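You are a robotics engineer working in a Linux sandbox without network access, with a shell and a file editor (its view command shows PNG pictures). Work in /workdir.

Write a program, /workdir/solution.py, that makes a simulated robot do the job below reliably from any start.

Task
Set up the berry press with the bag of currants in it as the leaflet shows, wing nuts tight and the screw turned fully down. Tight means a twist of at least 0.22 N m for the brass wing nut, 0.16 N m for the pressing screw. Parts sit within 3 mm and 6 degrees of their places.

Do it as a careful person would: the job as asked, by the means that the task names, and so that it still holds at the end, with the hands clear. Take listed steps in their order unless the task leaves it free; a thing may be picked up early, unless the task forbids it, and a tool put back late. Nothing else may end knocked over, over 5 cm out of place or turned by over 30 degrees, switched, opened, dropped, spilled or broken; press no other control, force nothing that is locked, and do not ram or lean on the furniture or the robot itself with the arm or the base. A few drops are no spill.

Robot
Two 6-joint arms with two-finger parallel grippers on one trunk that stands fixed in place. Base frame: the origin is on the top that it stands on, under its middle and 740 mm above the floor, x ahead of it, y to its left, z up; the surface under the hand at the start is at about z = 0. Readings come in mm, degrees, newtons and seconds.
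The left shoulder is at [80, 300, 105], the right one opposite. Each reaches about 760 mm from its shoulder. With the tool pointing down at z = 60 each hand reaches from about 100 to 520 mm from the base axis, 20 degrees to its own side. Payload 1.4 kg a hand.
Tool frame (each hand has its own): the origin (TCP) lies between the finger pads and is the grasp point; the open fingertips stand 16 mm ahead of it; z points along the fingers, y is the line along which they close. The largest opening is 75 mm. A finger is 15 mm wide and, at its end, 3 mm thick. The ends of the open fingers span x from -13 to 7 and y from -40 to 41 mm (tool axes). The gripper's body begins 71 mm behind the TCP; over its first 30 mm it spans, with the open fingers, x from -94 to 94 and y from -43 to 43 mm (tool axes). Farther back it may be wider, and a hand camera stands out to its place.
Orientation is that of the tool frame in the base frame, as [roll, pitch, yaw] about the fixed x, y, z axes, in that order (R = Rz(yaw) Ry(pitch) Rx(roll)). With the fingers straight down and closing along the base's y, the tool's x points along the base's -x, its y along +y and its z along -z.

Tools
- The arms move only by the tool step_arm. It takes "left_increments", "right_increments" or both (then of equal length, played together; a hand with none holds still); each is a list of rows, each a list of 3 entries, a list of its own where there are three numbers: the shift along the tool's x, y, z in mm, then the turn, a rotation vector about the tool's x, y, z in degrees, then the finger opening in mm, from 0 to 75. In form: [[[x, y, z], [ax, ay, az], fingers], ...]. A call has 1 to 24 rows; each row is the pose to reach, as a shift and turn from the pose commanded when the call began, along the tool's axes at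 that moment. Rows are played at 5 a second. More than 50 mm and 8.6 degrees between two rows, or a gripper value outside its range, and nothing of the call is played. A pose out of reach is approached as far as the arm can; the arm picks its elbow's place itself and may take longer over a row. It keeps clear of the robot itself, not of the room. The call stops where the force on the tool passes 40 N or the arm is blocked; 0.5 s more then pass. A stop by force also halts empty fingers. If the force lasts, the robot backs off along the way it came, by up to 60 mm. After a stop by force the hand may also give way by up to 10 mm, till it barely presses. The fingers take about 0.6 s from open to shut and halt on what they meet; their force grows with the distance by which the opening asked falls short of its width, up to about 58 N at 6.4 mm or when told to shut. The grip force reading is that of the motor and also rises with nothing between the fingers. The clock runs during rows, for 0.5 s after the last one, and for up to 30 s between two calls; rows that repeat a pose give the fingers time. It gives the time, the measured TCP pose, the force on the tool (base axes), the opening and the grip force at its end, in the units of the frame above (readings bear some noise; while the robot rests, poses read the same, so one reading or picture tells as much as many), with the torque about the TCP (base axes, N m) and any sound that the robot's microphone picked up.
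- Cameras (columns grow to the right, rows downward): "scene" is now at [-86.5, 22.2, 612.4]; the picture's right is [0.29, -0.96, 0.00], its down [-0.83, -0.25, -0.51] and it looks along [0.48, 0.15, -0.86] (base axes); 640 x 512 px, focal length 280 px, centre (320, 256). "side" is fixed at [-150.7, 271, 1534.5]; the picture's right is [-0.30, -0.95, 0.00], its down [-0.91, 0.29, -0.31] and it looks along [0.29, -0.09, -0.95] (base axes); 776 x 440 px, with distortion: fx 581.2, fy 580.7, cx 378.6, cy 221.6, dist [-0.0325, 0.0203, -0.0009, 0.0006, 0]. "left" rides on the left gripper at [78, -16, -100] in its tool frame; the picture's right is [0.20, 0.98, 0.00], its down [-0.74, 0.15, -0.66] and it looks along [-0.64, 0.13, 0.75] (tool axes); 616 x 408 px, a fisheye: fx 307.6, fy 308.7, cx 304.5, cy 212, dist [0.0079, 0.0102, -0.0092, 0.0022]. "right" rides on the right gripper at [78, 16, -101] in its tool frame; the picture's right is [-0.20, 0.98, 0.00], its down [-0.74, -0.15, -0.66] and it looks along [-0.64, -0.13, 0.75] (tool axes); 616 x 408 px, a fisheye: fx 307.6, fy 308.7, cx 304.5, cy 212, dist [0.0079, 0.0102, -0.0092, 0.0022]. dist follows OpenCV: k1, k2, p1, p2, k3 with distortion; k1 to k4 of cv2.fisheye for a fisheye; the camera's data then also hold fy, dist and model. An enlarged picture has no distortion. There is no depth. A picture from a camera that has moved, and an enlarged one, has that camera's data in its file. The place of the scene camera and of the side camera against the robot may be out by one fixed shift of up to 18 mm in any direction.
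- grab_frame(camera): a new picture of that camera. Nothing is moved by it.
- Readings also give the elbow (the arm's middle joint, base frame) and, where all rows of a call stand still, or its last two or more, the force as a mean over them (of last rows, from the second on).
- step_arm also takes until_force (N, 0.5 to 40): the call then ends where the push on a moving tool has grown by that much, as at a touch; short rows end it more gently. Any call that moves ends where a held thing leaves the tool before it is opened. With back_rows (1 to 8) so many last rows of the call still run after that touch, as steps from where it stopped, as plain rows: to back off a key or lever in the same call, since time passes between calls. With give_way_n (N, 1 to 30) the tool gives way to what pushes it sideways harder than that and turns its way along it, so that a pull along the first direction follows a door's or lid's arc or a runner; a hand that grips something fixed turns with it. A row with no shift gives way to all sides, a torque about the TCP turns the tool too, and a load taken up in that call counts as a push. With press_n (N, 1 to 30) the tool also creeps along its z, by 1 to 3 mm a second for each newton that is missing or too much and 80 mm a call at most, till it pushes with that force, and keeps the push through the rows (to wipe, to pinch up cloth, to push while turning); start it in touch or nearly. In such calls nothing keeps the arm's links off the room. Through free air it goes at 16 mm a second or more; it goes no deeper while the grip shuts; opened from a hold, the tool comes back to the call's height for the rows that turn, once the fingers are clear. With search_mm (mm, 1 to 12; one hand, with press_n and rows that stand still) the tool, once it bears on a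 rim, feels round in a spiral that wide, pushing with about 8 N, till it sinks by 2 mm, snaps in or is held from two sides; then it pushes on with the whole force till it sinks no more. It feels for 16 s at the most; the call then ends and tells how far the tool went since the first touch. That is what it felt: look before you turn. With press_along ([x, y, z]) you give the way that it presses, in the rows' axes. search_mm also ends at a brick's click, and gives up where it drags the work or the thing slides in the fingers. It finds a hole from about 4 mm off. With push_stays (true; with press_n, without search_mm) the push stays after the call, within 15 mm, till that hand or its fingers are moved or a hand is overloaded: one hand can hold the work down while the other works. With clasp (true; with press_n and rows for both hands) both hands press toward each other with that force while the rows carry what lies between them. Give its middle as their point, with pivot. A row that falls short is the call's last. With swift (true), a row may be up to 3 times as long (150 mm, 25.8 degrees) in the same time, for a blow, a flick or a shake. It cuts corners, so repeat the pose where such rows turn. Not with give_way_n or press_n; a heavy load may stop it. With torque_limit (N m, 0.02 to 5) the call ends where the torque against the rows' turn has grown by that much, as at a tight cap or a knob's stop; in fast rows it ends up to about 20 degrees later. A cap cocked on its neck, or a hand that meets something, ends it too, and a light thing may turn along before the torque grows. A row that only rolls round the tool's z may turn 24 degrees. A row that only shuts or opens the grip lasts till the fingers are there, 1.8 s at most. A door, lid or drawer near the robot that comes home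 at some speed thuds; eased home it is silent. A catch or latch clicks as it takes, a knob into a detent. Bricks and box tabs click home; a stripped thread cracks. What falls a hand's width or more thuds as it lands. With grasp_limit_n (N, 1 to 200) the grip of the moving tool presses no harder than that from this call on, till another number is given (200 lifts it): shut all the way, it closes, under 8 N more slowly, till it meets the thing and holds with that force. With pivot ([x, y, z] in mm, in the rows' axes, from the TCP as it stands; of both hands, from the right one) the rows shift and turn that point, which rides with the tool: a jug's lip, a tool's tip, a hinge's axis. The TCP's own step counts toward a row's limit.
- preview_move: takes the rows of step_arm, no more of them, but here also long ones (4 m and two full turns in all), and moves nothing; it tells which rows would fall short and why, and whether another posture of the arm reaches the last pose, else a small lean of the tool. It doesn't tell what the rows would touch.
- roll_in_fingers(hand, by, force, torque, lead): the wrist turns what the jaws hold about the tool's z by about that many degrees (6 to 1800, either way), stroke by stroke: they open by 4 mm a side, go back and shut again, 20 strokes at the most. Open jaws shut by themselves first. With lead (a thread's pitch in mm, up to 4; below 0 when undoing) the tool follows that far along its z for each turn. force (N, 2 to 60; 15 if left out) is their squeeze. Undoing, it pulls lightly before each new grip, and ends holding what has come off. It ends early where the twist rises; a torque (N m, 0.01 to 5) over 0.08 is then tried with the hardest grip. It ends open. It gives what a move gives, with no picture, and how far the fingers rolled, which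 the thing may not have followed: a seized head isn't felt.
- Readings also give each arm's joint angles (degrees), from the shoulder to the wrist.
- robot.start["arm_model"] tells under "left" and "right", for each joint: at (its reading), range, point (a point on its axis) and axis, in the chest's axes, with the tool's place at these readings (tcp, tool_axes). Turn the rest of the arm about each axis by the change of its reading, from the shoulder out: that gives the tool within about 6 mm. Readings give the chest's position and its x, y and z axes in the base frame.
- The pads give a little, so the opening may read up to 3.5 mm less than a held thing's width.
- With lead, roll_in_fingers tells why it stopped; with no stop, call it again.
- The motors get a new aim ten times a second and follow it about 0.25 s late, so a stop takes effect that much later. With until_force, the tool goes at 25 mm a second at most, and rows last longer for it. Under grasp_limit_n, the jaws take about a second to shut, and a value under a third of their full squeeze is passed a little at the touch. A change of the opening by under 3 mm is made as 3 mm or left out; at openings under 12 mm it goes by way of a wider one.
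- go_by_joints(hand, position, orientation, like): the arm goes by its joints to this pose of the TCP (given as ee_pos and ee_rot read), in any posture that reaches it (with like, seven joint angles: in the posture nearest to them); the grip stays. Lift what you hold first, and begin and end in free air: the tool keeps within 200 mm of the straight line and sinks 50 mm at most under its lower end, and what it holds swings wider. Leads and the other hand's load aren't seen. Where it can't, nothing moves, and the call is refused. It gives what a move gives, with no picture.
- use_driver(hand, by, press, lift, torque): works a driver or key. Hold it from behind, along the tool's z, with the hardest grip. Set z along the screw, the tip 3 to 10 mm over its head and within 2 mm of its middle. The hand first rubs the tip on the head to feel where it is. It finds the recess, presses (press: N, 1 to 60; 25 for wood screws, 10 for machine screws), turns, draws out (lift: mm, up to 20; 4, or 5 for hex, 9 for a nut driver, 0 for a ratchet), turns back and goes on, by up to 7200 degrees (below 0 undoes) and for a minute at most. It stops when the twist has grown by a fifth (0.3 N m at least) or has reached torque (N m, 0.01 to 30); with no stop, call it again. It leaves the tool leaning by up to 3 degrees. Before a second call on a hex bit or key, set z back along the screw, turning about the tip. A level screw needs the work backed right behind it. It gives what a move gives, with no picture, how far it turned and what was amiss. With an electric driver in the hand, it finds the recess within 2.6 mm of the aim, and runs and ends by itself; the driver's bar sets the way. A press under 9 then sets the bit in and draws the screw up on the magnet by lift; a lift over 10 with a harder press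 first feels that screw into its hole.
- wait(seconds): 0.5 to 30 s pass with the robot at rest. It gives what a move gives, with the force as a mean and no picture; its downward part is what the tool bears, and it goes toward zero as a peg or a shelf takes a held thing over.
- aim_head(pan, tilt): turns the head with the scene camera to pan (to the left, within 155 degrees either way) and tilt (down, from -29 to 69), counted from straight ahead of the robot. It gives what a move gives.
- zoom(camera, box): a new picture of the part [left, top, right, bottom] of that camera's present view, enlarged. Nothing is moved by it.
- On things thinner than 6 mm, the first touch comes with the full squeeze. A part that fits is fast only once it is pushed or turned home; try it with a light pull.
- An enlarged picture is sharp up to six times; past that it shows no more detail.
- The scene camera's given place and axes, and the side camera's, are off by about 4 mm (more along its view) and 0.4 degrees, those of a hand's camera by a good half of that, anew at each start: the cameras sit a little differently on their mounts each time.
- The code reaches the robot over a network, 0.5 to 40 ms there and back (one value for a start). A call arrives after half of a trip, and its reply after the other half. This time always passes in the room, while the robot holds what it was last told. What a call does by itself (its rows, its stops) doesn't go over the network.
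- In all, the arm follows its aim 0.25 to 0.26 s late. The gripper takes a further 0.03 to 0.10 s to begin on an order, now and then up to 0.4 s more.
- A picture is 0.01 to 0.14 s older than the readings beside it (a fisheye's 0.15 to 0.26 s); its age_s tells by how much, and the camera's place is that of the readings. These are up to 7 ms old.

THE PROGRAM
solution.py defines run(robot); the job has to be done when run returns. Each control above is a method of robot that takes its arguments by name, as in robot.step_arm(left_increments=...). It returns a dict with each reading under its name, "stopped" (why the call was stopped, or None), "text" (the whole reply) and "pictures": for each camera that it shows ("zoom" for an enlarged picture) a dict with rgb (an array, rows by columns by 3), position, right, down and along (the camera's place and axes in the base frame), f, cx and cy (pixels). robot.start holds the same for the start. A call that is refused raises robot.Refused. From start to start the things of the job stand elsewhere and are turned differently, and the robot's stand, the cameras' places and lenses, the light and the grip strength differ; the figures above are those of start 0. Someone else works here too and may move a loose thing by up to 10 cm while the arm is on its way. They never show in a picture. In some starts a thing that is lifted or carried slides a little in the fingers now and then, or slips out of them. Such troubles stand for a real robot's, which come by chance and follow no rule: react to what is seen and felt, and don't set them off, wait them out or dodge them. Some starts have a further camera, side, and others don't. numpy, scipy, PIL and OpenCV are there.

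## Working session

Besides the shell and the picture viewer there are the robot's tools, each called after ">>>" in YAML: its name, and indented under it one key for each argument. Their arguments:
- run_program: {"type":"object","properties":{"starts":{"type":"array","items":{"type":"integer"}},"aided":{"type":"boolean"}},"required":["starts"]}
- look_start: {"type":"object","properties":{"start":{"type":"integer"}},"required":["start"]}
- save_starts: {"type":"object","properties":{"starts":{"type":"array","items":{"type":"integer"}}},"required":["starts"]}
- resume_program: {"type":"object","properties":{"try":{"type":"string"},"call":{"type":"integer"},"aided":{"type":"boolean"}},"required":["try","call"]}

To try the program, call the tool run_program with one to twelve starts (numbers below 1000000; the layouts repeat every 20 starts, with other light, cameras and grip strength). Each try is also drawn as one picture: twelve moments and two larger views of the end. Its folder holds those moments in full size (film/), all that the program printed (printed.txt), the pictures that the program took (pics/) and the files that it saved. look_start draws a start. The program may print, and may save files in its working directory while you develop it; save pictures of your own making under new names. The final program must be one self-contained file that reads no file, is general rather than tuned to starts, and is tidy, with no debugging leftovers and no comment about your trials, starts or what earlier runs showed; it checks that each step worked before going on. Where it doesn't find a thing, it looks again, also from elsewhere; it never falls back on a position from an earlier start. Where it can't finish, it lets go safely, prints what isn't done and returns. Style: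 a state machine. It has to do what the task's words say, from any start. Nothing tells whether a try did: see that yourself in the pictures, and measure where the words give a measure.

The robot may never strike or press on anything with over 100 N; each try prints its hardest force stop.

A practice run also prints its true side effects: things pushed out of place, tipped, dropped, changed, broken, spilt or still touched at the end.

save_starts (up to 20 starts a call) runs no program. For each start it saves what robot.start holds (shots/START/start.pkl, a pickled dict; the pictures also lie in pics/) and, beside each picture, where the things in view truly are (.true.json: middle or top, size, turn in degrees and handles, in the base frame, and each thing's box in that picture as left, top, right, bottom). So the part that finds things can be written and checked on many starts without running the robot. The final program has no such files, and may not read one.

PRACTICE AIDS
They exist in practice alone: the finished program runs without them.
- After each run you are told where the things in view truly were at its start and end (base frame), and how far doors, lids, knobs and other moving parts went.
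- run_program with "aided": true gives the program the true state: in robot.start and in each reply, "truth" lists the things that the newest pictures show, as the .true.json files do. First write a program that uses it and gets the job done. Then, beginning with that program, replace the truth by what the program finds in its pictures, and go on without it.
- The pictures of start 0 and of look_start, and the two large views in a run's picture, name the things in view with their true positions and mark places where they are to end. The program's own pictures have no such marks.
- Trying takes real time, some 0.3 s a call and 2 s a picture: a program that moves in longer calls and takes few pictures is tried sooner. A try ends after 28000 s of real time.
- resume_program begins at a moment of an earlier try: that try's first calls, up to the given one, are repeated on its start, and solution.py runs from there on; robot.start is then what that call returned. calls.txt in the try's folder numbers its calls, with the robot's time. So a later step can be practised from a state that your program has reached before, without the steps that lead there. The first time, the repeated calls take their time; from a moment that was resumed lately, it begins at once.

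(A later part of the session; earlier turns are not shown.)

```bash
cd /workdir/dev && cat src/e_planner*
```

```text
# ---------------------------------------------------------------------------------- planning

WIDE_OPEN = 75
TRAVEL_CLEARANCE = 12
TALLEST_PART = 92
LEANS = (-24, -12, 0, 8, 16, 24, 32, 40, 48, 56)


class Trouble(Exception):
    """Something did not go as it should."""


def park_joints(hand):
    return np.array([125 * SIDE[hand], 20, 75, 45, 0, 0.0])


@dataclass(frozen=True, eq=False)
class Grasp:
    """A way to hold a thing. The frame lies in the thing where the pads meet it, with y the closing line."""
    frame: np.ndarray
    lean: float
    width: float
    opening: float
    cost: float = 0
    round: bool = False
    rise: float = 1

    @cached_property
    def tool(self):
        """The tool's pose in the thing's axes. However it leans, the fingertips end in the frame's xy plane."""
        angle = np.radians(self.lean)
        lowest = 2.5 * np.cos(angle) + (10 * np.sin(angle) if angle > 0 else -7 * np.sin(angle))
        return self.frame @ shift(z=lowest) @ turn(Y, -self.lean) @ DOWN @ shift(1, 0, 2.5 - FINGERTIP)


@cache
def grasps_of(kind):
    """The grasps of a kind of thing, but for those that its symmetry adds."""
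    def family(frame, width, spare, cost=0, leans=LEANS, **more):
        return [Grasp(frame, lean, width, min(width + 2 * spare, WIDE_OPEN), cost + (lean / 32) ** 2, **more)
                for lean in leans]

    across, both_ways = turn(Z, 90), turn(Z, [90, -90])
    beside = across @ turn(Y, -90) @ shift(z=-4)
    if kind == "grid":
        grasps = family(shift(z=4) @ across, 10.6, 7)
        for way in both_ways:
            grasps += family(shift(23, 0, 7) @ way, 56.7, 7, 0.6) + family(shift(37.5, 0, 7) @ way, 27.7, 7, 0.8)
        return grasps
    if kind == "half":
        return [grasp for stave in (-2.5, -1.5, -0.5, 0.5, 1.5, 2.5) for way in both_ways for grasp in
                family(turn(Z, STAVE * stave) @ shift(56.2, 0, 79.5) @ way, 6.4, 8, 0.15 * stave ** 2)]
    if kind == "pin":
        return family(shift(z=70), 14.8, 7, round=True) + [
            grasp for way in turn(Z, [0, 180]) for grasp in family(shift(z=74) @ beside @ way, 14.8, 7, 1, round=True, rise=0)]
    if kind == "bag":
        return family(shift(z=58), 17, 10, round=True)
    if kind == "disc":
        return family(shift(z=11), 37, 8, round=True)
    if kind == "yoke":
        return [grasp for skew in (-28, -14, 0, 14, 28) for grasp in
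                family(shift(z=3) @ turn(Z, 90 + skew), 33.8, 9, (skew / 28) ** 2, round=True)]
    if kind == "nut":
        grasps = [grasp for skew in (-24, 0, 24) for grasp in
                  family(shift(z=2) @ turn(Z, skew), 21, 9, (skew / 24) ** 2, round=True)]
        return grasps + family(shift(z=6) @ across, 43, 7, 1.5)
    grasps = (family(shift(z=71), 23.8, 8, round=True)
              + family(shift(z=43) @ beside @ turn(Z, 180), 13.4, 8, 0.5, (40, 32, 24, 16, 0, -12), round=True, rise=0))
    for along, way in itertools.product((28, -28), turn(Z, [0, 180])):
        grasps += family(shift(along, -5, BAR_HEIGHT) @ turn(X, -90) @ way, 11.8, 8, 2, (0, 16, 32), round=True)
    return grasps


def symmetries(kind):
    return turn(Z, np.arange(0, 360, kind.period or 15))


class Room:
    """What one arm has to keep clear of: the things, the mast, the table, itself and the other arm, parked."""
    FAR = 25

    def __init__(self, belief, hand, without=(), above_all=False):
        self.belief, self.hand = belief, hand
        self.floor = TALLEST_PART if belief.missing and above_all else -2
        clouds = [MAST.cloud(8)]
        for name in belief.places:
            if name not in without and belief.places[name].parent not in SIDE:
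                shape = kind_of(name).shape
                clouds.append(apply(belief.pose(name), shape.cloud(3 if shape.radius < 170 else 8)))
        other, = set(SIDE) - {hand}
        centres, radii = balls_at(other, WIDE_OPEN, belief.frames(other, park_joints(other)))
        around = ball(1, HERE)[0][::4]
        clouds.append((centres[:, None] + radii[:, None, None] * around)[radii > 9].reshape(-1, 3))
        self.tree = cKDTree(np.vstack(clouds), balanced_tree=False, compact_nodes=False)

    def clearance(self, joints, gap, load=None):
        """The room that is left at each row of joints, beyond a margin that grows from fingertip to elbow."""
        frames = self.belief.frames(self.hand, joints)
        centres, radii = balls_at(self.hand, gap, frames)
        radii = radii + np.minimum(0.25 * radii, 6)
        if load is not None:
            centres = np.concatenate([centres, apply(frames[-1], load)], 1)
            radii = np.r_[radii, np.full(len(load), 3)]
        room = centres[..., 2] - radii - self.floor
        room[:, :10] = self.FAR
        for group in (radii < 8, (radii >= 8) & (radii < 30), radii >= 30):
            distance = self.tree.query(centres[:, group], distance_upper_bound=radii[group].max() + self.FAR)[0]
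            room[:, group] = np.minimum(room[:, group], distance - radii[group])
        column, wrist = slice(0, 8), slice(17, None, 2)
        own = norm(centres[:, column, None] - centres[:, None, wrist]) - radii[column, None] - radii[wrist]
        return np.minimum(np.minimum(room[:, 3:].min(1), own.min((1, 2))), self.FAR)

    def along(self, paths, counts, gap, load):
        """The least clearance on each path, tested so many times on each of its legs."""
        joints = np.concatenate([np.linspace(paths[:, k], paths[:, k + 1], count + 1, axis=1)[:, 1:]
                                 for k, count in enumerate(counts)], 1)
        return self.clearance(joints.reshape(-1, 6), gap, load).reshape(len(paths), -1).min(1)

    def escape(self, joints, gap, load):
        """Waypoints that lead up out of a tight place, and the clearance at the last."""
        random = np.random.default_rng(0)
        path, room = [joints], self.clearance(joints[None], gap, load)[0]
        while room < 1.5 * TRAVEL_CLEARANCE and len(path) < 9:
            tool = self.belief.frames(self.hand, path[-1])[-1]
            middle = shift(*(tool[:3, 3] if load is None else apply(tool, load).mean(0)))
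            steps = random.normal(size=(90, 6)) * (8, 8, 5, 5, 5, 5) * random.uniform(0, 1, (90, 1)) + (0, 0, 22, 0, 0, 0)
            ends = self.belief.joints_for(self.hand, middle @ twist(steps) @ inv(middle) @ tool)
            ends = ends[joint_room(ends) > min(joint_room(path[-1]), 4)]
            if not len(ends):
                break
            rooms = self.clearance(ends, gap, load)
            best = np.argsort(-rooms - 0.4 * np.minimum(joint_room(ends), 20) + 0.15 * norm(ends - path[-1]))[:20]
            legs = np.stack([np.tile(path[-1], (len(best), 1)), ends[best]], 1)
            best = best[self.along(legs, [6], gap, load) > min(room - 0.7, 5)]
            if not len(best):
                break
            path.append(ends[best[0]])
            room = rooms[best[0]]
        return path, room

    def route(self, goal, gap, load=None):
        """A way from where the arm is to the goal, as waypoints that lead out, across and in. Else None."""
        out, first = self.escape(self.belief.joints[self.hand], gap, load)
        back, last = self.escape(goal, gap, load)
        start, end, needed = out[-1], back[-1], min(first - 1, last - 1, TRAVEL_CLEARANCE)
        random = np.random.default_rng(0)
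        count = 900
        shares = np.stack([random.uniform(-0.3, 0.4, count), random.uniform(0.6, 1.3, count)], 1).clip(0, 1)
        size = random.uniform(0, 1, (count, 1, 1))
        detours = random.normal((0, -18, 0, -8, 0, 0), (9, 12, 16, 18, 6, 6), (count, 2, 6)) * size * 1.6
        detours[0] = 0
        vias = np.clip(start + shares[..., None] * (end - start) + detours, LOWEST + (8, 50, 35, 4, 8, 3), HIGHEST - 3)
        paths = np.concatenate([np.tile(start, (count, 1, 1)), vias, np.tile(end, (count, 1, 1))], 1)
        tips = links(HERE, paths)[-1][..., :3, 3]
        paths = paths[np.argsort((norm(np.diff(paths, axis=1)) + 0.15 * norm(np.diff(tips, axis=1))).sum(1))]
        for batch in np.split(paths, np.r_[1, 20:count:40]):
            for path in batch[self.along(batch, (3, 5, 3), gap, load) >= needed]:
                if self.along(path[None], (norm(np.diff(path, axis=0)) / 1.2).astype(int) + 1, gap, load)[0] >= needed:
                    return out[1:], list(path[1:]), back[-2::-1]
        return None


def joint_cost(joints):
    """How awkward a run of postures is; infinite where one is out of reach."""
    room = joint_room(joints).min(-1)
    strain = np.nan_to_num((joints[..., 4] / 70) ** 2 + (joints[..., 5] / 140) ** 2).mean(-1)
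    return np.where(room > 1, strain + np.maximum(1 - room / 13, 0) ** 2 * 3.5, np.inf)


def back_off(tool, distance, rise=1):
    """The tool drawn back along its fingers, and as much upward as the rise says."""
    way = np.multiply.outer(rise, (0, 0, 1)) - tool[..., :3, 2]
    return shift(*np.moveaxis(way / norm(way)[..., None] * distance, -1, 0)) @ tool


HOVER = 40


def stances(belief, hand, tracks, grasps, room=None):
    """The cost of holding a thing along each track, a run of its poses ending at rest, with each grasp."""
    tools = tracks[:, None] @ np.array([grasp.tool for grasp in grasps])[None, :, None]
    rest, rises = tools[:, :, -1:], [[grasp.rise] for grasp in grasps]
    joints = belief.joints_for(hand, np.concatenate(
        [tools, back_off(rest, HOVER / 2, rises), back_off(rest, HOVER, rises)], 2))
    costs = joint_cost(joints)
    costs[rest[:, :, 0, 2, 2] > -0.15] = np.inf
    if room is None:
        return costs
    checked = np.full(costs.shape, np.inf)
    for column, grasp in enumerate(grasps):
        rows = np.argsort(costs[:, column])[:10]
        rows = rows[np.isfinite(costs[rows, column])]
        if len(rows):
            held, empty = joints[rows, column, :-3], joints[rows, column, -3:]
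            clearance = np.minimum(room.clearance(held.reshape(-1, 6), grasp.width).reshape(len(rows), -1).min(1),
                                   room.clearance(empty.reshape(-1, 6), grasp.opening).reshape(len(rows), -1).min(1))
            checked[rows, column] = np.where(clearance > 0, costs[rows, column] + 3 / (1 + clearance), np.inf)
    return checked


@dataclass
class Move:
    """One carrying of a thing: the turn that names its pose for the grasp, and the pose in which it ends."""
    hand: str
    grasp: Grasp
    symmetry: np.ndarray
    seat: np.ndarray
    lift: float
    cost: float
    final: bool = True


def raised(poses, heights):
    """Tracks that come straight down on to each of the poses."""
    return shift(z=heights) @ poses[:, None]


def plan_move(belief, name, tracks, in_place, banned):
    """The best next move of a thing toward one of the tracks: straight there, or to a place to regrasp it."""
    kind, grasps = kind_of(name), grasps_of(name.split()[0])
    lift = 0 if in_place else 45 if belief.places[name].parent == "holder" else 25
    own = np.array([grasp.cost for grasp in grasps])
    turns = symmetries(kind)
    rooms = {hand: Room(belief, hand, [name]) for hand in SIDE}
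    if in_place:
        turns = inv(belief.pose(name)) @ shift(*belief.pose(name)[:3, 3] - tracks[0, -1, :3, 3]) @ tracks[:, -1]
        turns = symmetries(kind)[[abs(wrap(yaw_of(symmetries(kind)) - yaw)).argmin() for yaw in yaw_of(turns)]]
    starts = raised(belief.pose(name) @ turns, [lift, 0])
    picks = {hand: stances(belief, hand, starts, grasps, rooms[hand]) + own for hand in SIDE}
    for hand, grasp in banned:
        picks[hand][:, [other is grasp for other in grasps]] += 1.5

    def best(hand, tracks, places):
        totals = picks[hand].min(0) + places.min(0)
        column = totals.argmin()
        row = picks[hand][:, column].argmin()
        return Move(hand, grasps[column], turns[row], tracks[row if in_place else places[:, column].argmin(), -1],
                    lift, totals[column])

    blind = np.array([3 * (name == "bag" and grasp.lean > 32) for grasp in grasps])
    places = {hand: stances(belief, hand, tracks, grasps, rooms[hand]) + blind for hand in SIDE}
    choice = min((best(hand, tracks, places[hand]) for hand in SIDE), key=lambda move: move.cost)
    if choice.cost > 5.5 and not in_place:
        rests = free_spots(belief, name)
        stops = np.array([raised(rest @ turns, [25, 0]) for rest in rests])
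        rough = {hand: stances(belief, hand, stops.reshape(-1, 2, 4, 4), grasps).reshape(len(rests), len(turns), -1).min(1)
                 for hand in SIDE}
        first = np.min([rough[hand] + picks[hand].min(0) for hand in SIDE], (0, 2))
        second = np.min([rough[hand] + own + places[hand].min(0) for hand in SIDE], (0, 2))
        for stop in stops[np.argsort(first + second)[:8]]:
            there = {hand: stances(belief, hand, stop, grasps, rooms[hand]) for hand in SIDE}
            move = min((best(hand, stop, there[hand]) for hand in SIDE), key=lambda move: move.cost)
            onward = min((there[hand].min(0) + own + places[hand].min(0)).min() for hand in SIDE)
            move.cost, move.final = 2.5 + 0.5 * move.cost + onward, False
            choice = min(choice, move, key=lambda move: move.cost)
    return choice if np.isfinite(choice.cost) else None


def plan_rest(belief, name, hand, grasp):
    """A move that sets the held thing down on the table, or None."""
    rests = (free_spots(belief, name)[:, None] @ symmetries(kind_of(name))).reshape(-1, 4, 4)
    costs = stances(belief, hand, raised(rests, [25, 0]), [grasp], Room(belief, hand))[:, 0]
    return Move(hand, grasp, HERE, rests[costs.argmin()], 25, costs.min(), False) if np.isfinite(costs.min()) else None


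def free_spots(belief, name):
    """Poses in which a thing could be set down on a clear part of the table."""
    kind, press = kind_of(name), belief.pose("press")
    others = [apply(belief.pose(other), kind_of(other).shape.cloud(8))[:, :2] for other in belief.places if other != name]
    spots = np.array(list(itertools.product(range(120, 500, 50), range(-550, 551, 50))))
    spots = spots[abs(spots[:, 1] - press[1, 3]) < 500]
    clear = cKDTree(np.vstack(others + [MAST.cloud(8)[:, :2]])).query(spots)[0] > kind.shape.radius + 22
    spots = spots[clear][np.argsort(norm(spots[clear] - (250, 0)))[:24]]
    yaws = turn(Z, np.arange(0, 360 if tilt_of(kind.rests[0]) else kind.period or 1, 30))
    return (shift(*spots.T)[:, None] @ yaws @ centred(kind, 0)).reshape(-1, 4, 4)


def viewpoints(belief, hand, point, distance, wrist):
    """Joints from which a hand's camera looks at a point, the nearest to these two wrist angles first."""
    grid = np.array(list(itertools.product(range(0, 360, 15), range(0, 71, 10), range(-120, 121, 20)))).T
    aim = camera_mount(hand) + distance * np.array([-0.5, 0, 0.866])
    tools = shift(*point) @ turn(Z, grid[0]) @ turn(Y, -grid[1]) @ DOWN @ turn(Z, grid[2]) @ shift(*-aim)
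    steep = apply(tools, [camera_mount(hand)])[:, 0, 2] > point[2] + 0.7 * distance
    joints = belief.joints_for(hand, tools[steep])
    joints = joints[joint_room(joints) > 6]
    joints = joints[np.argsort(norm(joints[:, 4:] - wrist) + 0.2 * norm(joints - belief.joints[hand]))[:80]]
    return joints[Room(belief, hand, above_all=True).clearance(joints, WIDE_OPEN) >= Room.FAR] if len(joints) else joints


NUT_OPENING, ENTRY_HEIGHT = 54, 32
STIR_RADIUS, BAR_LEAD = 40, 20
MOST_STROKES, MOST_STIRS = 45, 70


@dataclass
class Turning:
    """How a hand goes round a thread: its tool's pose at bearing zero, and the torques met while it ran freely.

    With a radius the tool keeps its orientation and circles; without, it swings from the first bearing to the last.
    It comes and goes best near the bearing of entry.
    """
    hand: str
    tool: np.ndarray
    radius: float = 0
    first: float = 0
    last: float = 0
    entry: float = 0
    drags: list = field(default_factory=list)

    @property
    def drag(self):
        return np.clip(np.median(self.drags or [0.1]), 0.03, 0.2)

    def tools(self, centre, bearings):
        if self.radius:
            return centre @ turn(Z, bearings) @ shift(self.radius) @ turn(Z, -bearings) @ self.tool
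        return centre @ turn(Z, bearings) @ self.tool

    def bearing(self, part, tool):
        frame = tool @ inv(self.tool)
        if self.radius:
            return np.degrees(np.arctan2(*(frame[:2, 3] - part[:2, 3])[::-1]))
        return self.last + wrap(yaw_of(frame) - self.last)


def heading(hand, pose):
    return np.degrees(np.arctan2(*(pose[:2, 3] - shoulder(hand)[:2, 3])[::-1]))


def plan_strokes(belief, name, travel):
    """The hand and lean that swing farthest round a nut, all the way down."""
    centres = shift(*belief.pose(name)[:3, 3]) @ shift(z=[0, -travel])[:, None]
    options = []
    for hand in SIDE:
        room = Room(belief, hand, [name])
        bearings = heading(hand, centres[0, 0]) + np.arange(80, -81, -4)
        for lean in (24, 32, 40):
            turning = Turning(hand, Grasp(shift(z=4.5), lean, 0, 0).tool)
            joints = belief.joints_for(hand, turning.tools(centres, bearings))
            free = (joint_room(joints) > 2.5).all(0)
            if free.any():
                free[free] = (room.clearance(joints[:, free].reshape(-1, 6), NUT_OPENING).reshape(2, -1) > 0).all(0)
            for start, end in np.flatnonzero(np.diff(np.r_[0, free, 0])).reshape(-1, 2):
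                options.append((min(4 * (end - start), 124) - lean / 2, start, end, bearings, turning))
    score, start, end, bearings, turning = max(options, key=lambda option: option[0], default=[0] * 5)
    if score < 60:
        raise Trouble("no hand can swing round the nut")
    turning.first, turning.last = bearings[start], bearings[end - 1]
    above = belief.joints_for(turning.hand, turning.tools(centres[0] @ shift(z=ENTRY_HEIGHT), bearings[start:end]))
    turning.entry = bearings[start + joint_room(above).argmax()]
    return turning


def plan_stirring(belief, name, travel):
    """The hand and orientation with which the fingertips best go round with the screw's bar, all the way down."""
    centres = shift(*belief.pose(name)[:3, 3]) @ shift(z=[ENTRY_HEIGHT, -travel])[:, None]
    options = []
    for hand in SIDE:
        room = Room(belief, hand, [name])
        for aside, lean in itertools.product((0, -25, 25), (32, 40, 48)):
            forward = heading(hand, centres[0, 0]) + aside
            tool = turn(Z, forward) @ shift(5, 0, BAR_HEIGHT - 14) @ Grasp(HERE, lean, 0, 0).tool
            turning = Turning(hand, tool, STIR_RADIUS, entry=forward + 90)
            joints = belief.joints_for(hand, turning.tools(centres, np.arange(0, 360, 30))).reshape(-1, 6)
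            cost = joint_cost(joints) + (lean / 40) ** 2 + norm(centres[0, 0, :2, 3] - shoulder(hand)[:2, 3]) / 300
            if np.isfinite(cost) and room.clearance(joints, 0).min() > 3:
                options.append((cost, turning))
    if not options:
        raise Trouble("no hand can go round with the screw")
    return min(options, key=lambda option: option[0])[1]
```

```bash
cd /workdir/dev && cat src/f_rig* src/g_eyes* src/h_places*
```

```text
# ---------------------------------------------------------------------------------- the robot

ROW_SHIFT, ROW_TURN, ROWS_PER_CALL, ROWS_PER_SECOND = 48, 8.3, 24, 5


class Rig:
    """The robot's controls. It keeps each tool's commanded pose, its aim, and gives the readings to the belief."""

    def __init__(self, robot, belief):
        self.robot, self.belief = robot, belief
        self.reply, self.read, self.gap = None, {}, {}
        self.asked_gap = dict.fromkeys(SIDE, WIDE_OPEN)
        self.take(robot.start)
        self.aim = dict(self.read)
        self.view = Picture("scene", robot.start["pictures"]["scene"])

    def take(self, reply):
        self.reply = reply
        for hand in SIDE:
            pose = shift(*reply[hand + "_ee_pos"])
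            pose[:3, :3] = Rotation.from_euler("xyz", reply[hand + "_ee_rot"], degrees=True).as_matrix()
            self.read[hand], self.gap[hand] = pose, reply[hand + "_finger_gap"]
            joints = solve(shoulder(hand), pose)
            if np.isfinite(joints).all():
                self.belief.moved(hand, joints)
        return reply

    def force(self, hand):
        return np.array(self.reply[hand + "_ft_force"])

    def play(self, hand, ends, limits=(ROW_SHIFT, ROW_TURN), **options):
        """Command tool poses, given as the readings would give them. Returns why it stopped, or None."""
        if not np.isfinite(ends).all():
            raise Trouble("a pose is out of reach")
        poses = [self.aim[hand]]
        for end in ends:
            step = untwist(inv(poses[-1]) @ end)
            count = int((norm(step.reshape(2, 3)) / limits).max()) + 1
            poses += list(poses[-1] @ twist(np.linspace(0, 1, count + 1)[1:, None] * step))
        for first in range(1, len(poses), ROWS_PER_CALL):
            some = np.array(poses[first:first + ROWS_PER_CALL])
            rows = [[row[:3], row[3:], float(self.asked_gap[hand])] for row in untwist(inv(self.aim[hand]) @ some).tolist()]
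            try:
                self.take(self.robot.step_arm(**{hand + "_increments": rows}, **options))
            except self.robot.Refused as refusal:
                raise Trouble(f"a move was refused: {refusal}") from refusal
            lost = self.reply["stopped"] or "out of reach" in self.reply["text"]
            self.aim[hand] = self.read[hand] if lost else some[-1]
            if self.reply["stopped"]:
                return self.reply["stopped"]
        return None

    def travel(self, hand, waypoints, strides):
        """Move through free air along straight lines in joint space, by so many mm a row."""
        self.aim[hand], poses = self.read[hand], []
        for (start, end), stride in zip(itertools.pairwise([self.belief.joints[hand], *waypoints]), strides):
            fine = links(shoulder(hand), np.linspace(start, end, 60))[-1]
            moves = untwist(inv(fine[:-1]) @ fine[1:])
            sizes = np.maximum(norm(moves[:, :3]) / stride, norm(moves[:, 3:]) / min(ROW_TURN, stride / 3))
            rows = np.r_[0, np.cumsum(sizes + 1e-9)]
            shares = np.interp(np.linspace(0, rows[-1], int(1.05 * rows[-1]) + 2)[1:], rows, np.linspace(0, 1, 60))
            poses += list(links(shoulder(hand), start + shares[:, None] * (end - start))[-1])
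        stopped = self.play(hand, poses + poses[-1:])
        if stopped:
            raise Trouble(f"the {hand} arm was stopped: {stopped}")
        self.settle(hand)

    def go(self, hand, joints, above_all=False):
        """Move to these joint readings by a way that is clear for the arm and for what it holds."""
        held = self.belief.held_by(hand)
        load = apply(self.belief.relative(held, hand), kind_of(held).shape.cloud(7)) if held else None
        gap = self.gap[hand] if held else self.asked_gap[hand]
        route = Room(self.belief, hand, above_all=above_all).route(joints, gap, load) if joint_room(joints) > 0 else None
        if route is None:
            raise Trouble(f"there is no clear way for the {hand} arm")
        out, across, back = route
        self.travel(hand, out + across + back, [13] * len(out) + [30 if held else ROW_SHIFT] * len(across) + [13] * len(back))

    def parked(self, hand):
        return norm(self.belief.joints[hand] - park_joints(hand)) < 10

    def park(self, hand):
        if not self.parked(hand):
            self.go(hand, park_joints(hand), True)

    def readings_for(self, hand, tools):
        return links(shoulder(hand), self.belief.joints_for(hand, tools))[-1]

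    def offset(self, hand):
        """Where the tool truly is, less where it is read to be."""
        return self.belief.pose(hand)[:3, 3] - self.read[hand][:3, 3]

    def settle(self, hand, trust=0.45):
        """In free air, where the tool rests shows where its command aims, but for the scatter of friction."""
        error = untwist(inv(self.aim[hand]) @ self.read[hand])
        self.aim[hand] = self.aim[hand] @ twist(np.interp(norm(error[:3]), (1, 4), (trust, 0.85)) * error)

    def line(self, hand, ends, speed, **options):
        """Move the aim in straight lines to one pose or several. Returns why it stopped, or None."""
        return self.play(hand, np.reshape(ends, (-1, 4, 4)).repeat(2, 0), (speed / ROWS_PER_SECOND, 5), **options)

    def glide(self, hand, tool, speed=60, hop=0):
        """Bring the tool to a pose close by, through free air.

        Coming down on it from a hop leaves the joints' friction as it is on the further way down.
        """
        stopped = self.line(hand, self.readings_for(hand, shift(z=[hop, 0] if hop else [0]) @ tool), speed)
        if stopped:
            raise Trouble(f"the {hand} arm was stopped: {stopped}")
        self.settle(hand, 0.85 if hop else 0.55)

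    def nudge(self, hand, offset, speed=30, **options):
        """Shift the aim, whatever the tool touches. Returns why it stopped, or None."""
        return self.line(hand, shift(*offset) @ self.aim[hand], speed, **options)

    def feel(self, hand):
        """Bear down on the rim that the load stands on, and feel round for the hole."""
        self.relax(hand)
        self.play(hand, [self.aim[hand]] * 4, press_n=6, search_mm=3, press_along=(-self.aim[hand][2, :3]).tolist())
        self.aim[hand] = self.read[hand]

    def relax(self, hand):
        """Stop pushing: take the aim back to where the tool is."""
        if norm(self.aim[hand][:3, 3] - self.read[hand][:3, 3]) > 1.5:
            self.line(hand, self.read[hand], 30)

    def grip(self, hand, gap, rows=1, **options):
        self.asked_gap[hand] = gap
        self.play(hand, [self.aim[hand]] * rows, **options)
        return self.gap[hand]

    def pause(self, seconds):
        self.take(self.robot.wait(seconds=seconds))

    def picture(self, camera):
        return Picture(camera, self.robot.grab_frame(camera=camera)["pictures"][camera])

    def close_up(self, point, radius):
        """An enlarged picture of the scene camera round a point. The head turns there if need be."""
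        def frame():
            centre = apply(inv(self.belief.eye(self.view)), [point])[0]
            pixels = self.view.project(centre + radius * np.vstack([np.eye(3), -np.eye(3)]))
            return pixels.min(0), pixels.max(0)

        if not self.view.shows(np.array(frame()), 0).all():
            ray = np.array(point) - (0, 0, self.view.stated[2, 3])
            pan, tilt = np.degrees([np.arctan2(ray[1], ray[0] + 80), np.arctan2(-ray[2], norm(ray[:2]) + 80)])
            self.take(self.robot.aim_head(pan=float(pan), tilt=float(min(tilt, 66))))
            self.view = self.picture("scene")
        low, high = frame()
        size = self.view.size * np.clip(((high - low) / self.view.size).max(), 1 / 6, 1)
        corner = np.clip((low + high - size) / 2, 0, self.view.size - size)
        reply = self.robot.zoom(camera="scene", box=[*corner.tolist(), *(corner + size).tolist()])
        return Picture("scene", reply["pictures"]["zoom"])


# ---------------------------------------------------------------------------------- seeing

GOOD_MATCH, FAIR_MATCH, SURE_MATCH = 0.42, 0.5, 0.55
HEAD_PLAY = 3
SWEEP = ((450, 180), (480, 450), (330, 680), (100, 600), (250, 420), (150, 150))


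def model_noise(shape, pose):
    """The covariance of a body's twist that the flaws of its model leave, most along the line of sight."""
    sight = shape.centre - inv(pose)[:3, 3]
    noise = np.diag([0.2 ** 2] * 3 + [np.degrees(0.15 / shape.radius) ** 2] * 3)
    noise[:3, :3] += np.outer(sight, sight) * (0.15 / shape.radius) ** 2
    lever = np.eye(6)
    lever[:3, 3:] = np.radians(np.cross(np.eye(3), shape.centre))
    return lever @ noise @ lever.T


def on_top(name, spread, turned):
    """The sigmas of a thing that can slide on what it stands on."""
    return np.array([spread, spread, 0, 0, 0, turned if kind_of(name).period else 0])


class Eyes:
    """Finds and measures things in pictures, and tells the belief."""

    def __init__(self, rig):
        self.rig, self.belief = rig, rig.belief

    def cover(self, picture, but=None):
        """A test for points, in the camera's axes, that the robot or a thing hides."""
        eye = inv(self.belief.eye(picture))
        bodies = [(kind_of(name).shape, eye @ self.belief.pose(name)) for name in self.belief.places if name != but]
        bodies += [(gripper_shape(round(self.rig.gap[hand])), eye @ self.belief.pose(hand)) for hand in SIDE]
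        bodies.append((MAST, eye))
        centres, radii = [], []
        for hand in SIDE:
            points, sizes = balls_at(hand, 0, self.belief.frames(hand))
            thick = sizes > (40 if hand == picture.camera else 14.5)
            centres.append(apply(eye, points[thick]))
            radii.append(sizes[thick])
        return lambda points: hidden(points, bodies) | behind_balls(points, np.vstack(centres), np.concatenate(radii))

    def match(self, picture, name):
        """The best fit of a thing near where it is expected, with what the filter needs to use it."""
        pose, slopes = self.belief.linearise(
            lambda state: inv(self.belief.eye(picture, state)) @ self.belief.pose(name, state))
        shape = kind_of(name).shape
        noise = model_noise(shape, pose)
        covariance = slopes @ self.belief.covariance @ slopes.T + noise
        return Fit(picture, shape, pose, covariance, self.cover(picture, name)).best(), pose, slopes, noise

    def absorb(self, found, pose, slopes, noise):
        noise = noise + np.linalg.inv(found.information + 1e-4 * np.eye(6))
        self.belief.observe(slopes, untwist(inv(pose) @ found.pose), noise)

    def measure(self, picture, name, doubt=None, least=GOOD_MATCH):
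        """Refine a thing's place from a picture. With doubt, it may have moved that much. Says if it was seen."""
        before = self.belief.covariance.copy()
        if doubt is not None:
            self.belief.loosen(name, doubt)
        match = self.match(picture, name)
        if match[0] is None or match[0].quality < least * kind_of(name).clarity:
            self.belief.covariance = before
            return False
        self.absorb(*match)
        return True

    def follow(self, picture, name, doubt, most):
        """Measure a thing that has moved little, as a rule, but may have moved more."""
        clarity = kind_of(name).clarity
        before, matches = self.belief.covariance.copy(), []
        for sigmas, handicap in ((np.zeros(6) if doubt is None else doubt, 0), (most, 0.06)):
            self.belief.loosen(name, sigmas)
            match = self.match(picture, name)
            quality = match[0].quality - handicap if match[0] else 0
            matches.append((quality, sigmas, match))
            self.belief.covariance = before.copy()
            if quality > 0.62 * clarity:
                break
        quality, sigmas, match = max(matches, key=lambda entry: entry[0])
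        if quality < GOOD_MATCH * clarity:
            return False
        self.belief.loosen(name, sigmas)
        self.absorb(*match)
        return True

    def mistaken(self, picture, name):
        """Turn a thing to that one of its likenesses which the picture bears out best. Says if it was wrong."""
        place, before = self.belief.places[name], self.belief.covariance.copy()
        remainder = place.remainder
        self.belief.loosen(name, on_top(name, 1.5, 6))

        def quality(yaw):
            place.remainder = remainder @ turn(Z, yaw)
            found = self.match(picture, name)[0]
            return found.quality - 0.02 * bool(yaw) if found else 0

        best = max((0, *kind_of(name).likenesses), key=quality) if kind_of(name).likenesses else 0
        place.remainder = remainder @ turn(Z, best)
        if best:
            self.measure(picture, name)
        else:
            self.belief.covariance = before
        return bool(best)

    def glance(self, name, doubt=None, least=GOOD_MATCH):
        """Measure a thing in a close-up of the scene camera."""
        picture = self.rig.close_up(self.belief.middle(name), kind_of(name).shape.radius + 25)
        return self.measure(picture, name, doubt, least)

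    def top_view(self, picture, centre, reach, margin=180):
        return TopView(picture, self.belief.eye(picture), self.cover(picture), centre, reach, margin)

    def identify(self, name, views):
        """Place a thing where it best matches the views of the table. Says if it was found."""
        kind = kind_of(name)
        candidates = [(score, pose, view.picture) for view in views
                      for rest in range(len(kind.rests)) for score, pose in view.search(kind, rest) if score > 0.3]
        matches = []
        self.belief.places.pop(name, None)
        others = cKDTree(np.vstack([apply(self.belief.pose(other), kind_of(other).shape.cloud(3)) for other in self.belief.places]))
        candidates = [candidate for candidate in sorted(candidates, key=lambda candidate: -candidate[0])[:40]
                      if (others.query(apply(candidate[1], kind.shape.cloud(7)), distance_upper_bound=5)[0] < 5).mean() < 0.2]
        for score, pose, picture in candidates[:5]:
            self.belief.put(name, "table", pose, on_top(name, 5, 5))
            found = self.match(picture, name)[0]
            if found and found.quality >= SURE_MATCH * kind.clarity:
                matches.append((score + found.quality, pose, picture))
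        if not matches:
            self.belief.places.pop(name, None)
            return False
        _, pose, picture = max(matches, key=lambda match: match[0])
        self.belief.put(name, "table", pose, on_top(name, 5, 5))
        match = self.match(picture, name)
        self.belief.loosen(name, on_top(name, 40, 20))
        self.absorb(*match)
        self.mistaken(picture, name)
        self.belief.loosen(name, on_top(name, HEAD_PLAY, 1) * (picture.camera == "scene"))
        for view in views:
            body = (kind.shape, inv(self.belief.eye(view.picture)) @ self.belief.pose(name))
            view.hide(lambda points: hidden(points, [body]))
        if name == "holder":
            self.look_into_holder(picture if picture.camera != "scene" else
                                  self.rig.close_up(self.belief.middle(name) + (0, 0, 20), 100))
        return True

    def identify_missing(self, views):
        for name in THINGS:
            if name in self.belief.missing and ("holder" in self.belief.places or not name.startswith("pin")):
                self.identify(name, views)

    def look_down(self, hand, point):
        """Look for the missing things round a point of the table, with a hand's camera."""
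        for joints in viewpoints(self.belief, hand, point, 330, (0, 0))[:1]:
            self.rig.go(hand, joints, above_all=True)
            picture = self.rig.picture(hand)
            for name in self.belief.places:
                if name in THINGS and norm(self.belief.middle(name) - point) < 250:
                    self.measure(picture, name, least=SURE_MATCH)
            if "holder" in self.belief.places and norm(self.belief.middle("holder") - point) < 250:
                self.look_into_holder(picture)
            self.identify_missing([self.top_view(picture, point, 170)])

    def choose(self, picture, name, parent, poses, sigmas, least=SURE_MATCH):
        """Place a thing at that one of the poses on its parent which the picture bears out best. Says if any is."""
        def quality(pose):
            self.belief.put(name, parent, pose, sigmas)
            found = self.match(picture, name)[0]
            return found.quality if found else 0

        self.belief.put(name, parent, max(poses, key=quality) if len(poses) > 1 else poses[0], sigmas)
        if not self.measure(picture, name, least=least):
            del self.belief.places[name]
        return name in self.belief.places

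    def look_into_holder(self, picture):
        """Find the pins in their holes, and the screw if it stands in its own."""
        if not self.measure(picture, "holder", on_top("holder", 1, 1)):
            return
        pins = [name for name in self.belief.missing if name.startswith("pin")]
        taken = [self.belief.relative(name, "holder") for name in self.belief.places if name.startswith("pin")]
        for hole in PIN_HOLES:
            if pins and all(norm(pose[:2, 3] - hole[:2, 3]) > 10 for pose in taken):
                if self.choose(picture, pins[0], "holder", [hole], (0.6, 0.6, 0.3, 1.5, 1.5, 0), GOOD_MATCH):
                    pins.pop(0)
        if "screw" in self.belief.missing:
            self.choose(picture, "screw", "holder", SCREW_HOLE @ turn(Z, np.arange(0, 180, 30)), (0.7, 0.7, 0.3, 1.5, 1.5, 12), 0.65)

    def table_views(self):
        return [self.top_view(self.rig.close_up((x, y, 20), 230), (x, y), 150)
                for y in range(600, -601, -300) for x in (190, 490)]

    def survey(self):
        """Set the scene camera right by the arms' feet, then find the things on the table."""
        for hand in SIDE:
            self.belief.put("foot " + hand, "table", shift(*shoulder(hand)[:2, 3]), np.zeros(6))
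            self.glance("foot " + hand)
        views = [self.top_view(self.rig.close_up((700, y, 60), 420), (800, y), 300, 500) for y in (-300, 300)]
        for name in ("leaflet", "basin"):
            self.identify(name, views)
        self.identify_missing(self.table_views())


# ---------------------------------------------------------------------------------- the leaflet

GRID_SEAT, HALF_SEAT = RECESS_FLOOR + 0.2, TRAY_FLOOR + 1
PIN_SEAT = HALF_SEAT + TOP_LUG - PIN_SHAFT
BAG_SEAT = GRID_SEAT + GRID_HEIGHT
DISC_SEAT = BAG_SEAT + 53
NUT_START, NUT_SEAT, NUT_PITCH = 168.6, POST_SHOULDER + YOKE_EYE, 1.75
SCREW_START, SCREW_SEAT, SCREW_PITCH = 156.3, DISC_SEAT + 27.5, 6


@dataclass(frozen=True)
class Stop:
    """A point on a part's way, given from its seat. It is steered there to a tolerance, or with none, pushed there.

    A push ends at so much force, and aims beyond the stop where the part has to bear firmly on its seat.
    """
    up: float
    tolerance: float = 0
    aside: float = 0
    guided: bool = True
    hop: float = 0
    speed: float = 25
    force: float = 14
    beyond: float = 0

    @property
    def offset(self):
        return shift(0, self.aside, self.up)


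@dataclass(frozen=True, eq=False)
class Step:
    """A step of the leaflet: where a part is put, in the press's axes, and the way by which it comes there.

    At guided stops the part lines up with those of the guiding steps, in the given shares of their twist.
    A threaded part is then turned down by its travel.
    """
    title: str
    seat: np.ndarray
    way: tuple
    guides: tuple = ()
    shares: tuple = (1, 1, 0, 0, 0, 1)
    travel: float = 0

    @property
    def kind(self):
        return self.title.split()[-1]

    @property
    def seats(self):
        """The seat in each of the turns that it allows."""
        return self.seat @ (turn(Z, np.arange(0, 360, 15)) if self.travel else symmetries(KINDS[self.kind]))


BASKET = ("left half", "right half")
PIN_WAY = (Stop(80), Stop(66, 0.8, hop=6), *(Stop(up, speed=10, force=8) for up in (57, 47, 32, 21, 11)),
           Stop(4, 1.2, guided=False))
NUT_WAY = (Stop(23), Stop(11.5, 0.9, hop=6), Stop(1))
STEPS = (
    Step("grid", shift(z=GRID_SEAT), (Stop(36), Stop(9.5, 1, hop=6), Stop(0.5))),
    Step("left half", shift(z=HALF_SEAT) @ turn(Z, 90), (Stop(32, 0, 7), Stop(13, 2.5, 3), Stop(0.8, 1)),
         ("grid",), (0.6, 0, 0, 0, 0, 0)),
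    Step("right half", shift(z=HALF_SEAT) @ turn(Z, -90),
         (Stop(74, 0, -14), Stop(62, 2, -19.5), Stop(30, 2.5, -19.5), Stop(3, 2.5, -19), Stop(0.5, 1.3, -18), Stop(0.5, 1)),
         ("left half",), (1, 1, 1, 0, 0, 1)),
    Step("front pin", shift(-LUG_SPACING, 0, PIN_SEAT), PIN_WAY, BASKET),
    Step("back pin", shift(LUG_SPACING, 0, PIN_SEAT), PIN_WAY, BASKET),
    Step("bag", shift(z=BAG_SEAT), (Stop(100), Stop(86, 2.5), Stop(40), Stop(8), Stop(2, 0.8))),
    Step("disc", shift(z=DISC_SEAT), (Stop(48), Stop(32, 0.9, hop=6), Stop(22), Stop(1, guided=False)), BASKET),
    Step("yoke", shift(z=POST_SHOULDER), (Stop(48), Stop(36, 0.8, hop=6), Stop(25), Stop(0.5))),
    Step("left nut", shift(0, POST_SPACING, NUT_START), NUT_WAY, travel=NUT_START - NUT_SEAT),
    Step("right nut", shift(0, -POST_SPACING, NUT_START), NUT_WAY, travel=NUT_START - NUT_SEAT),
    Step("screw", shift(z=SCREW_START), (Stop(22), Stop(10, 1.2, hop=6), Stop(0, beyond=2.5)), ("yoke",),
         travel=SCREW_START - SCREW_SEAT),
)
PARTS = ("grid", "half 1", "half 2", "pin 1", "pin 2", "bag", "disc", "yoke", "nut 1", "nut 2", "screw")
```

```bash
cd /workdir/dev && sed -n 1,330p src/i_job*
```

```text
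# ---------------------------------------------------------------------------------- the job

SLIP = np.array([1.5, 0.2, 1.5, 0.5, 3, 0.5])
SETTLING = np.array([1.5, 1.5, 2, 1, 1, 1])
PLACE_SHIFT, PLACE_TURN, LUG_MISS = 2.4, 4.5, 1.7
STRAY, HINDRANCE = 6, 16
NUT_TWIST, SCREW_TWIST = 0.36, 0.3
MOST_TROUBLES, MOST_CORRECTIONS = 7, 2
SET_DOWN = (Stop(25), Stop(1, 2.5))
CORRECTION = (Stop(1), Stop(0.8, 0.9, guided=False))


class Job:
    """The state machine. Each state is a method that returns the next one."""

    def __init__(self, robot):
        self.belief = Belief()
        self.rig = Rig(robot, self.belief)
        self.eyes = Eyes(self.rig)
        self.done, self.seats = {}, {}
        self.troubles, self.corrections = Counter(), Counter()
        self.name = self.move = self.way = self.hand = self.turning = self.held_gap = None
        self.banned = []

    @property
    def step(self):
        return next((step for step in STEPS if step.title not in self.done), None)

    @property
    def kind(self):
        return self.name.split()[0]

    def run(self):
        state = self.begin
        while state:
            try:
                state = state()
            except Trouble as trouble:
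                state = self.react(state, trouble)

    def react(self, state, trouble):
        title = self.step.title if self.step else "end"
        print(f"{title}: {trouble}")
        self.troubles[title] += 1
        if state == self.finish:
            return self.report
        if self.troubles[title] > MOST_TROUBLES + 1 or self.step is None:
            return self.finish
        if "press" not in self.belief.places:
            return self.survey
        return self.give_up if self.troubles[title] > MOST_TROUBLES else self.recover

    # ---- finding things

    def begin(self):
        for hand in SIDE:
            self.rig.travel(hand, [self.belief.joints[hand] - (0, 30, 0, 0, 0, 0), park_joints(hand)], [ROW_SHIFT] * 2)
        return self.survey

    def survey(self):
        self.eyes.survey()
        if "press" not in self.belief.places or not self.eyes.glance("press"):
            raise Trouble("the press is not to be seen")
        return self.calibrate

    def calibrate(self):
        """Learn each arm's errors by looking at the press in different postures."""
        for hand in SIDE:
            self.take_hand(hand)
            for wrist in ((0, 0), (40, 70), (-40, 70), (-40, -70), (40, -70)):
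                for joints in viewpoints(self.belief, hand, self.belief.middle("press"), 270, wrist)[:1]:
                    self.rig.go(hand, joints, above_all=True)
                    self.eyes.measure(self.rig.picture(hand), "press")
        return self.sweep

    def sweep(self):
        """Look with the hands' cameras for whatever the head has not found."""
        for hand in reversed(SIDE):
            for x, y in SWEEP:
                if self.belief.missing:
                    self.take_hand(hand)
                    self.eyes.look_down(hand, (x, y * SIDE[hand], 0))
        return self.plan

    def search(self):
        """Look for the present part over the whole table."""
        self.park()
        self.eyes.identify_missing(self.eyes.table_views())
        self.sweep()
        if self.name not in self.belief.places:
            raise Trouble(f"the {self.kind} is not to be seen")
        return self.plan

    def hunt(self):
        """The part is not where it was: look for it round there."""
        places, step = self.belief.places, self.step
        lost = "holder" if places[self.name].parent == "holder" else self.name
        centre = self.belief.middle(lost)
        over_seat = norm((inv(step.seat) @ self.belief.relative(lost, "press"))[:2, 3]) < 40
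        gone = [name for name in places if lost in (name, places[name].parent)]
        if places[lost].parent in SIDE:
            del places[lost]
        if over_seat and self.seek_seated():
            return self.plan
        self.park()
        for name in gone:
            places.pop(name, None)
        self.eyes.identify(lost, [self.eyes.top_view(self.rig.close_up((*centre[:2], 20), 230), centre, 140)])
        return self.plan

    def overlook(self, point):
        """A picture from above of a point of the press."""
        for joints in viewpoints(self.belief, self.hand, (*point[:2], max(point[2] + 20, 120)), 230, (0, 0))[:1]:
            self.rig.go(self.hand, joints)
        return self.rig.picture(self.hand)

    def seek_seated(self):
        """Look from above for the part in its place. Says if it is there."""
        picture = self.overlook((self.anchor() @ self.step.seat)[:3, 3])
        self.eyes.measure(picture, "press")
        yaws = np.arange(0, 180, 30) if kind_of(self.name).period == 180 else [0]
        return self.find_seated(picture, -np.arange(0, self.step.travel + 2, 4), yaws, FAIR_MATCH)

    def take_hand(self, hand):
        """Work with this hand from now on, the other being out of the way."""
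        self.rig.park(*set(SIDE) - {hand})
        self.hand = hand

    def park(self):
        for hand in SIDE:
            self.rig.park(hand)

    # ---- choosing a move

    def anchor(self, guided=True):
        """The axes in which the present step's seat is given: the press's, moved along with the guides."""
        pivot = shift(*self.step.seat[:3, 3])
        errors = [untwist(inv(pivot) @ self.belief.relative(self.done[guide], "press") @ inv(self.seats[guide]) @ pivot)
                  for guide in self.step.guides if guided]
        error = twist(np.mean(errors or [np.zeros(6)], 0) * self.step.shares)
        return self.belief.pose("press") @ pivot @ error @ inv(pivot)

    def target(self, stop):
        """The pose of the part at a stop of its way."""
        base = self.anchor(stop.guided or self.step.title == "right half") if self.move.final else HERE
        return base @ stop.offset @ self.move.seat

    def nearly_seated(self, step, name):
        pose = self.belief.relative(name, "press")
        return (self.belief.places[name].parent == "press"
                and norm(pose[:2, 3] - step.seat[:2, 3]) < (30 if step.kind == "half" else 9)
                and tilt_of(pose) < (2.5 if step.kind in ("grid", "half") else 15))

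    def plan(self):
        self.review()
        step = self.step
        if step is None:
            return self.finish
        names = [name for name in PARTS if name.startswith(step.kind) and name not in self.done.values()]
        known = [name for name in names if name in self.belief.places]
        if not known:
            self.name = names[0]
            return self.search
        seated = [name for name in known if self.nearly_seated(step, name)]
        if seated and step.travel:
            self.name = seated[0]
            return self.prepare_nut if step.kind == "nut" else self.prepare_screw
        self.way = CORRECTION if seated else step.way
        seats = self.anchor() @ step.seats
        if seated:
            turned = abs(wrap(yaw_of(seats) - yaw_of(self.belief.pose(seated[0]))))
            seats = seats[turned <= max(turned.min(), 20)]
        offsets = self.anchor() @ np.array([stop.offset for stop in self.way]) @ inv(self.anchor())
        moves = {name: plan_move(self.belief, name, offsets @ seats[:, None], bool(seated), self.banned)
                 for name in seated or known}
        if not any(moves.values()):
            if seated and step.title in self.seats:
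                self.done[step.title] = seated[0]
                return self.plan
            self.name = known[self.troubles[step.title] % len(known)]
            raise Trouble(f"no hand can take the {step.kind} to its place")
        self.name, self.move = min(((name, move) for name, move in moves.items() if move), key=lambda pair: pair[1].cost)
        if self.move.final:
            self.move.seat = inv(self.way[-1].offset) @ inv(self.anchor()) @ self.move.seat
        else:
            self.way = SET_DOWN
        place = self.belief.places[self.name]
        place.remainder = place.remainder @ self.move.symmetry
        self.take_hand(self.move.hand)
        return self.approach

    # ---- picking up

    def grasping(self, distance=0):
        return back_off(self.belief.pose(self.name) @ self.move.grasp.tool, distance, self.move.grasp.rise)

    def look_at_pick(self, doubt=0, picture=None):
        """Measure the part that is about to be taken, and what it stands in. Says if it was seen."""
        picture = picture or self.rig.picture(self.hand)
        parent = self.belief.places[self.name].parent
        if parent != "table":
            seen = self.eyes.measure(picture, parent, on_top(parent, doubt, doubt) * (parent == "holder"))
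            return self.eyes.measure(picture, self.name) or (seen and parent == "press")
        return self.eyes.measure(picture, self.name, on_top(self.name, doubt, doubt))

    def approach(self):
        self.rig.asked_gap[self.hand] = self.move.grasp.opening
        self.rig.go(self.hand, self.belief.joints_for(self.hand, self.grasping(HOVER)))
        picture = self.rig.picture(self.hand)
        if not self.look_at_pick(3, picture):
            return self.hunt
        if self.belief.places[self.name].parent == "table" and self.eyes.mistaken(picture, self.name):
            raise Trouble(f"the {self.kind} is turned otherwise than it seemed")
        return self.grasp

    def grasp(self):
        hand, grasp = self.hand, self.move.grasp
        self.rig.glide(hand, self.grasping(18), 40)
        if not self.look_at_pick(0.5):
            return self.hunt
        for _ in range(4):
            self.rig.glide(hand, self.grasping(), 30)
            self.look_at_pick()
            if norm(self.grasping()[:3, 3] - self.belief.pose(hand)[:3, 3]) < 1.5:
                break
        gap = self.rig.grip(hand, 0, 3, grasp_limit_n=kind_of(self.name).squeeze)
        if not grasp.width - 4.5 < gap < grasp.width + 3.5:
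            raise Trouble(f"the fingers shut to {gap:.0f} mm, not on the {self.kind}")
        self.belief.hand_on(self.name, hand, inv(grasp.tool), (1, 0, 1, 0, 1, grasp.round), (0.5, 0.3, 0.5, 1, 1, 1),
                            inv(grasp.tool) @ grasp.frame)
        if self.way is CORRECTION:
            self.look(SLIP)
            return self.fit
        self.rig.nudge(hand, (0, 0, self.move.lift), 50)
        self.look(SLIP)
        return self.carry

    # ---- putting down

    def gripping(self):
        return self.rig.gap[self.hand] > min(self.move.grasp.width - 4, 5)

    def watch(self, picture, name):
        """Measure a part that has been put in its place. A half is light, and a touch may swing it."""
        return self.eyes.follow(picture, name, on_top(name, 0.3, 0.2), on_top(name, 1, 1) * (4 if "half" in name else 1))

    def look(self, doubt):
        """Measure the held part in the fingers, and what it goes to."""
        if not self.gripping():
            raise Trouble(f"the {self.kind} has slipped out of the fingers")
        picture = self.rig.picture(self.hand)
        if self.move.final and norm(self.belief.relative(self.name, "press")[:2, 3]) < 130:
            self.eyes.measure(picture, "press")
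            for guide in self.step.guides:
                self.watch(picture, self.done[guide])
        return self.eyes.follow(picture, self.name, doubt, 4 * SLIP)

    def placing(self, stop, deeper=0):
        return shift(z=-deeper) @ self.target(stop) @ self.belief.relative(self.hand, self.name)

    def miss(self, stop):
        """How far the foot of the part is from a stop: sideways, and its highest point upward."""
        kind = kind_of(self.name)
        foot = kind.shape.corners[kind.shape.corners[:, 2] < 1]
        misses = apply(self.belief.pose(self.name), foot) - apply(self.target(stop), foot)
        return norm(misses[:, :2]).max() if kind.period else norm(misses[:, :2].mean(0)), misses[:, 2].mean()

    def hindered(self):
        """Whether the held part has run into something, which pushes on the tool or prises the fingers apart."""
        return norm(self.rig.force(self.hand)) > HINDRANCE or self.rig.gap[self.hand] > self.held_gap + 1.5

    def steer(self, stop):
        """Bring the held part to a stop, looking and correcting. Says if it got there."""
        for attempt in range(10):
            self.rig.glide(self.hand, self.placing(stop), 30, stop.hop)
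            if not self.look(SLIP / 4):
                return False
            sideways, upward = self.miss(stop)
            if max(sideways, abs(upward) / 2) < stop.tolerance * (1 + 0.08 * attempt):
                return True
            if self.hindered() or attempt and sideways > 1.5 * STRAY:
                break
        return stop is self.way[-1] and sideways < STRAY and upward < 2.5

    def push(self, stop):
        """Lower the held part to a stop, along whatever guides it. Says if it got there."""
        for deeper in (0, 2.5, 5):
            if self.miss(stop)[1] > min(deeper, 2.5):
                aim = self.rig.readings_for(self.hand, self.placing(stop, stop.beyond + deeper))
                self.rig.line(self.hand, aim, stop.speed, until_force=stop.force)
                self.look(SLIP / 3)
        if self.miss(stop)[1] > 2.5 and self.troubles[self.step.title] % 2:
            self.rig.feel(self.hand)
            self.look(SLIP)
        sideways, upward = self.miss(stop)
        return sideways < STRAY and upward <= 2.5

    def carry(self):
        self.rig.go(self.hand, self.belief.joints_for(self.hand, self.placing(self.way[0])))
        if not self.look(SLIP):
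            raise Trouble(f"the {self.kind} is not to be seen in the fingers")
        return self.fit

    def fit(self):
        if self.move.final and self.way is not CORRECTION and self.lug_gap() > 2 * LUG_MISS:
            return self.set_aside
        self.held_gap, trail = self.rig.gap[self.hand], []
        for stop in self.way[1:]:
            trail.append(self.rig.read[self.hand])
            if not (self.steer(stop) if stop.tolerance else self.push(stop)):
                self.rig.line(self.hand, [self.rig.read[self.hand], *trail[::-1]], 40)
                raise Trouble(f"the {self.kind} does not go into its place")
        return self.release

    def release(self):
        hand, grasp = self.hand, self.move.grasp
        self.rig.relax(hand)
        self.rig.grip(hand, grasp.opening)
        self.belief.hand_on(self.name, "press" if self.move.final else "table", self.move.seat, ON_TOP, SETTLING)
        self.rig.glide(hand, back_off(self.belief.pose(hand), HOVER, grasp.rise))
        if self.move.final:
            return self.check
        return self.plan if self.look_at_pick() else self.hunt

    # ---- checking

    def astray(self, step, name):
        """How far a part is from its place, as a share of what is put up with."""
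```

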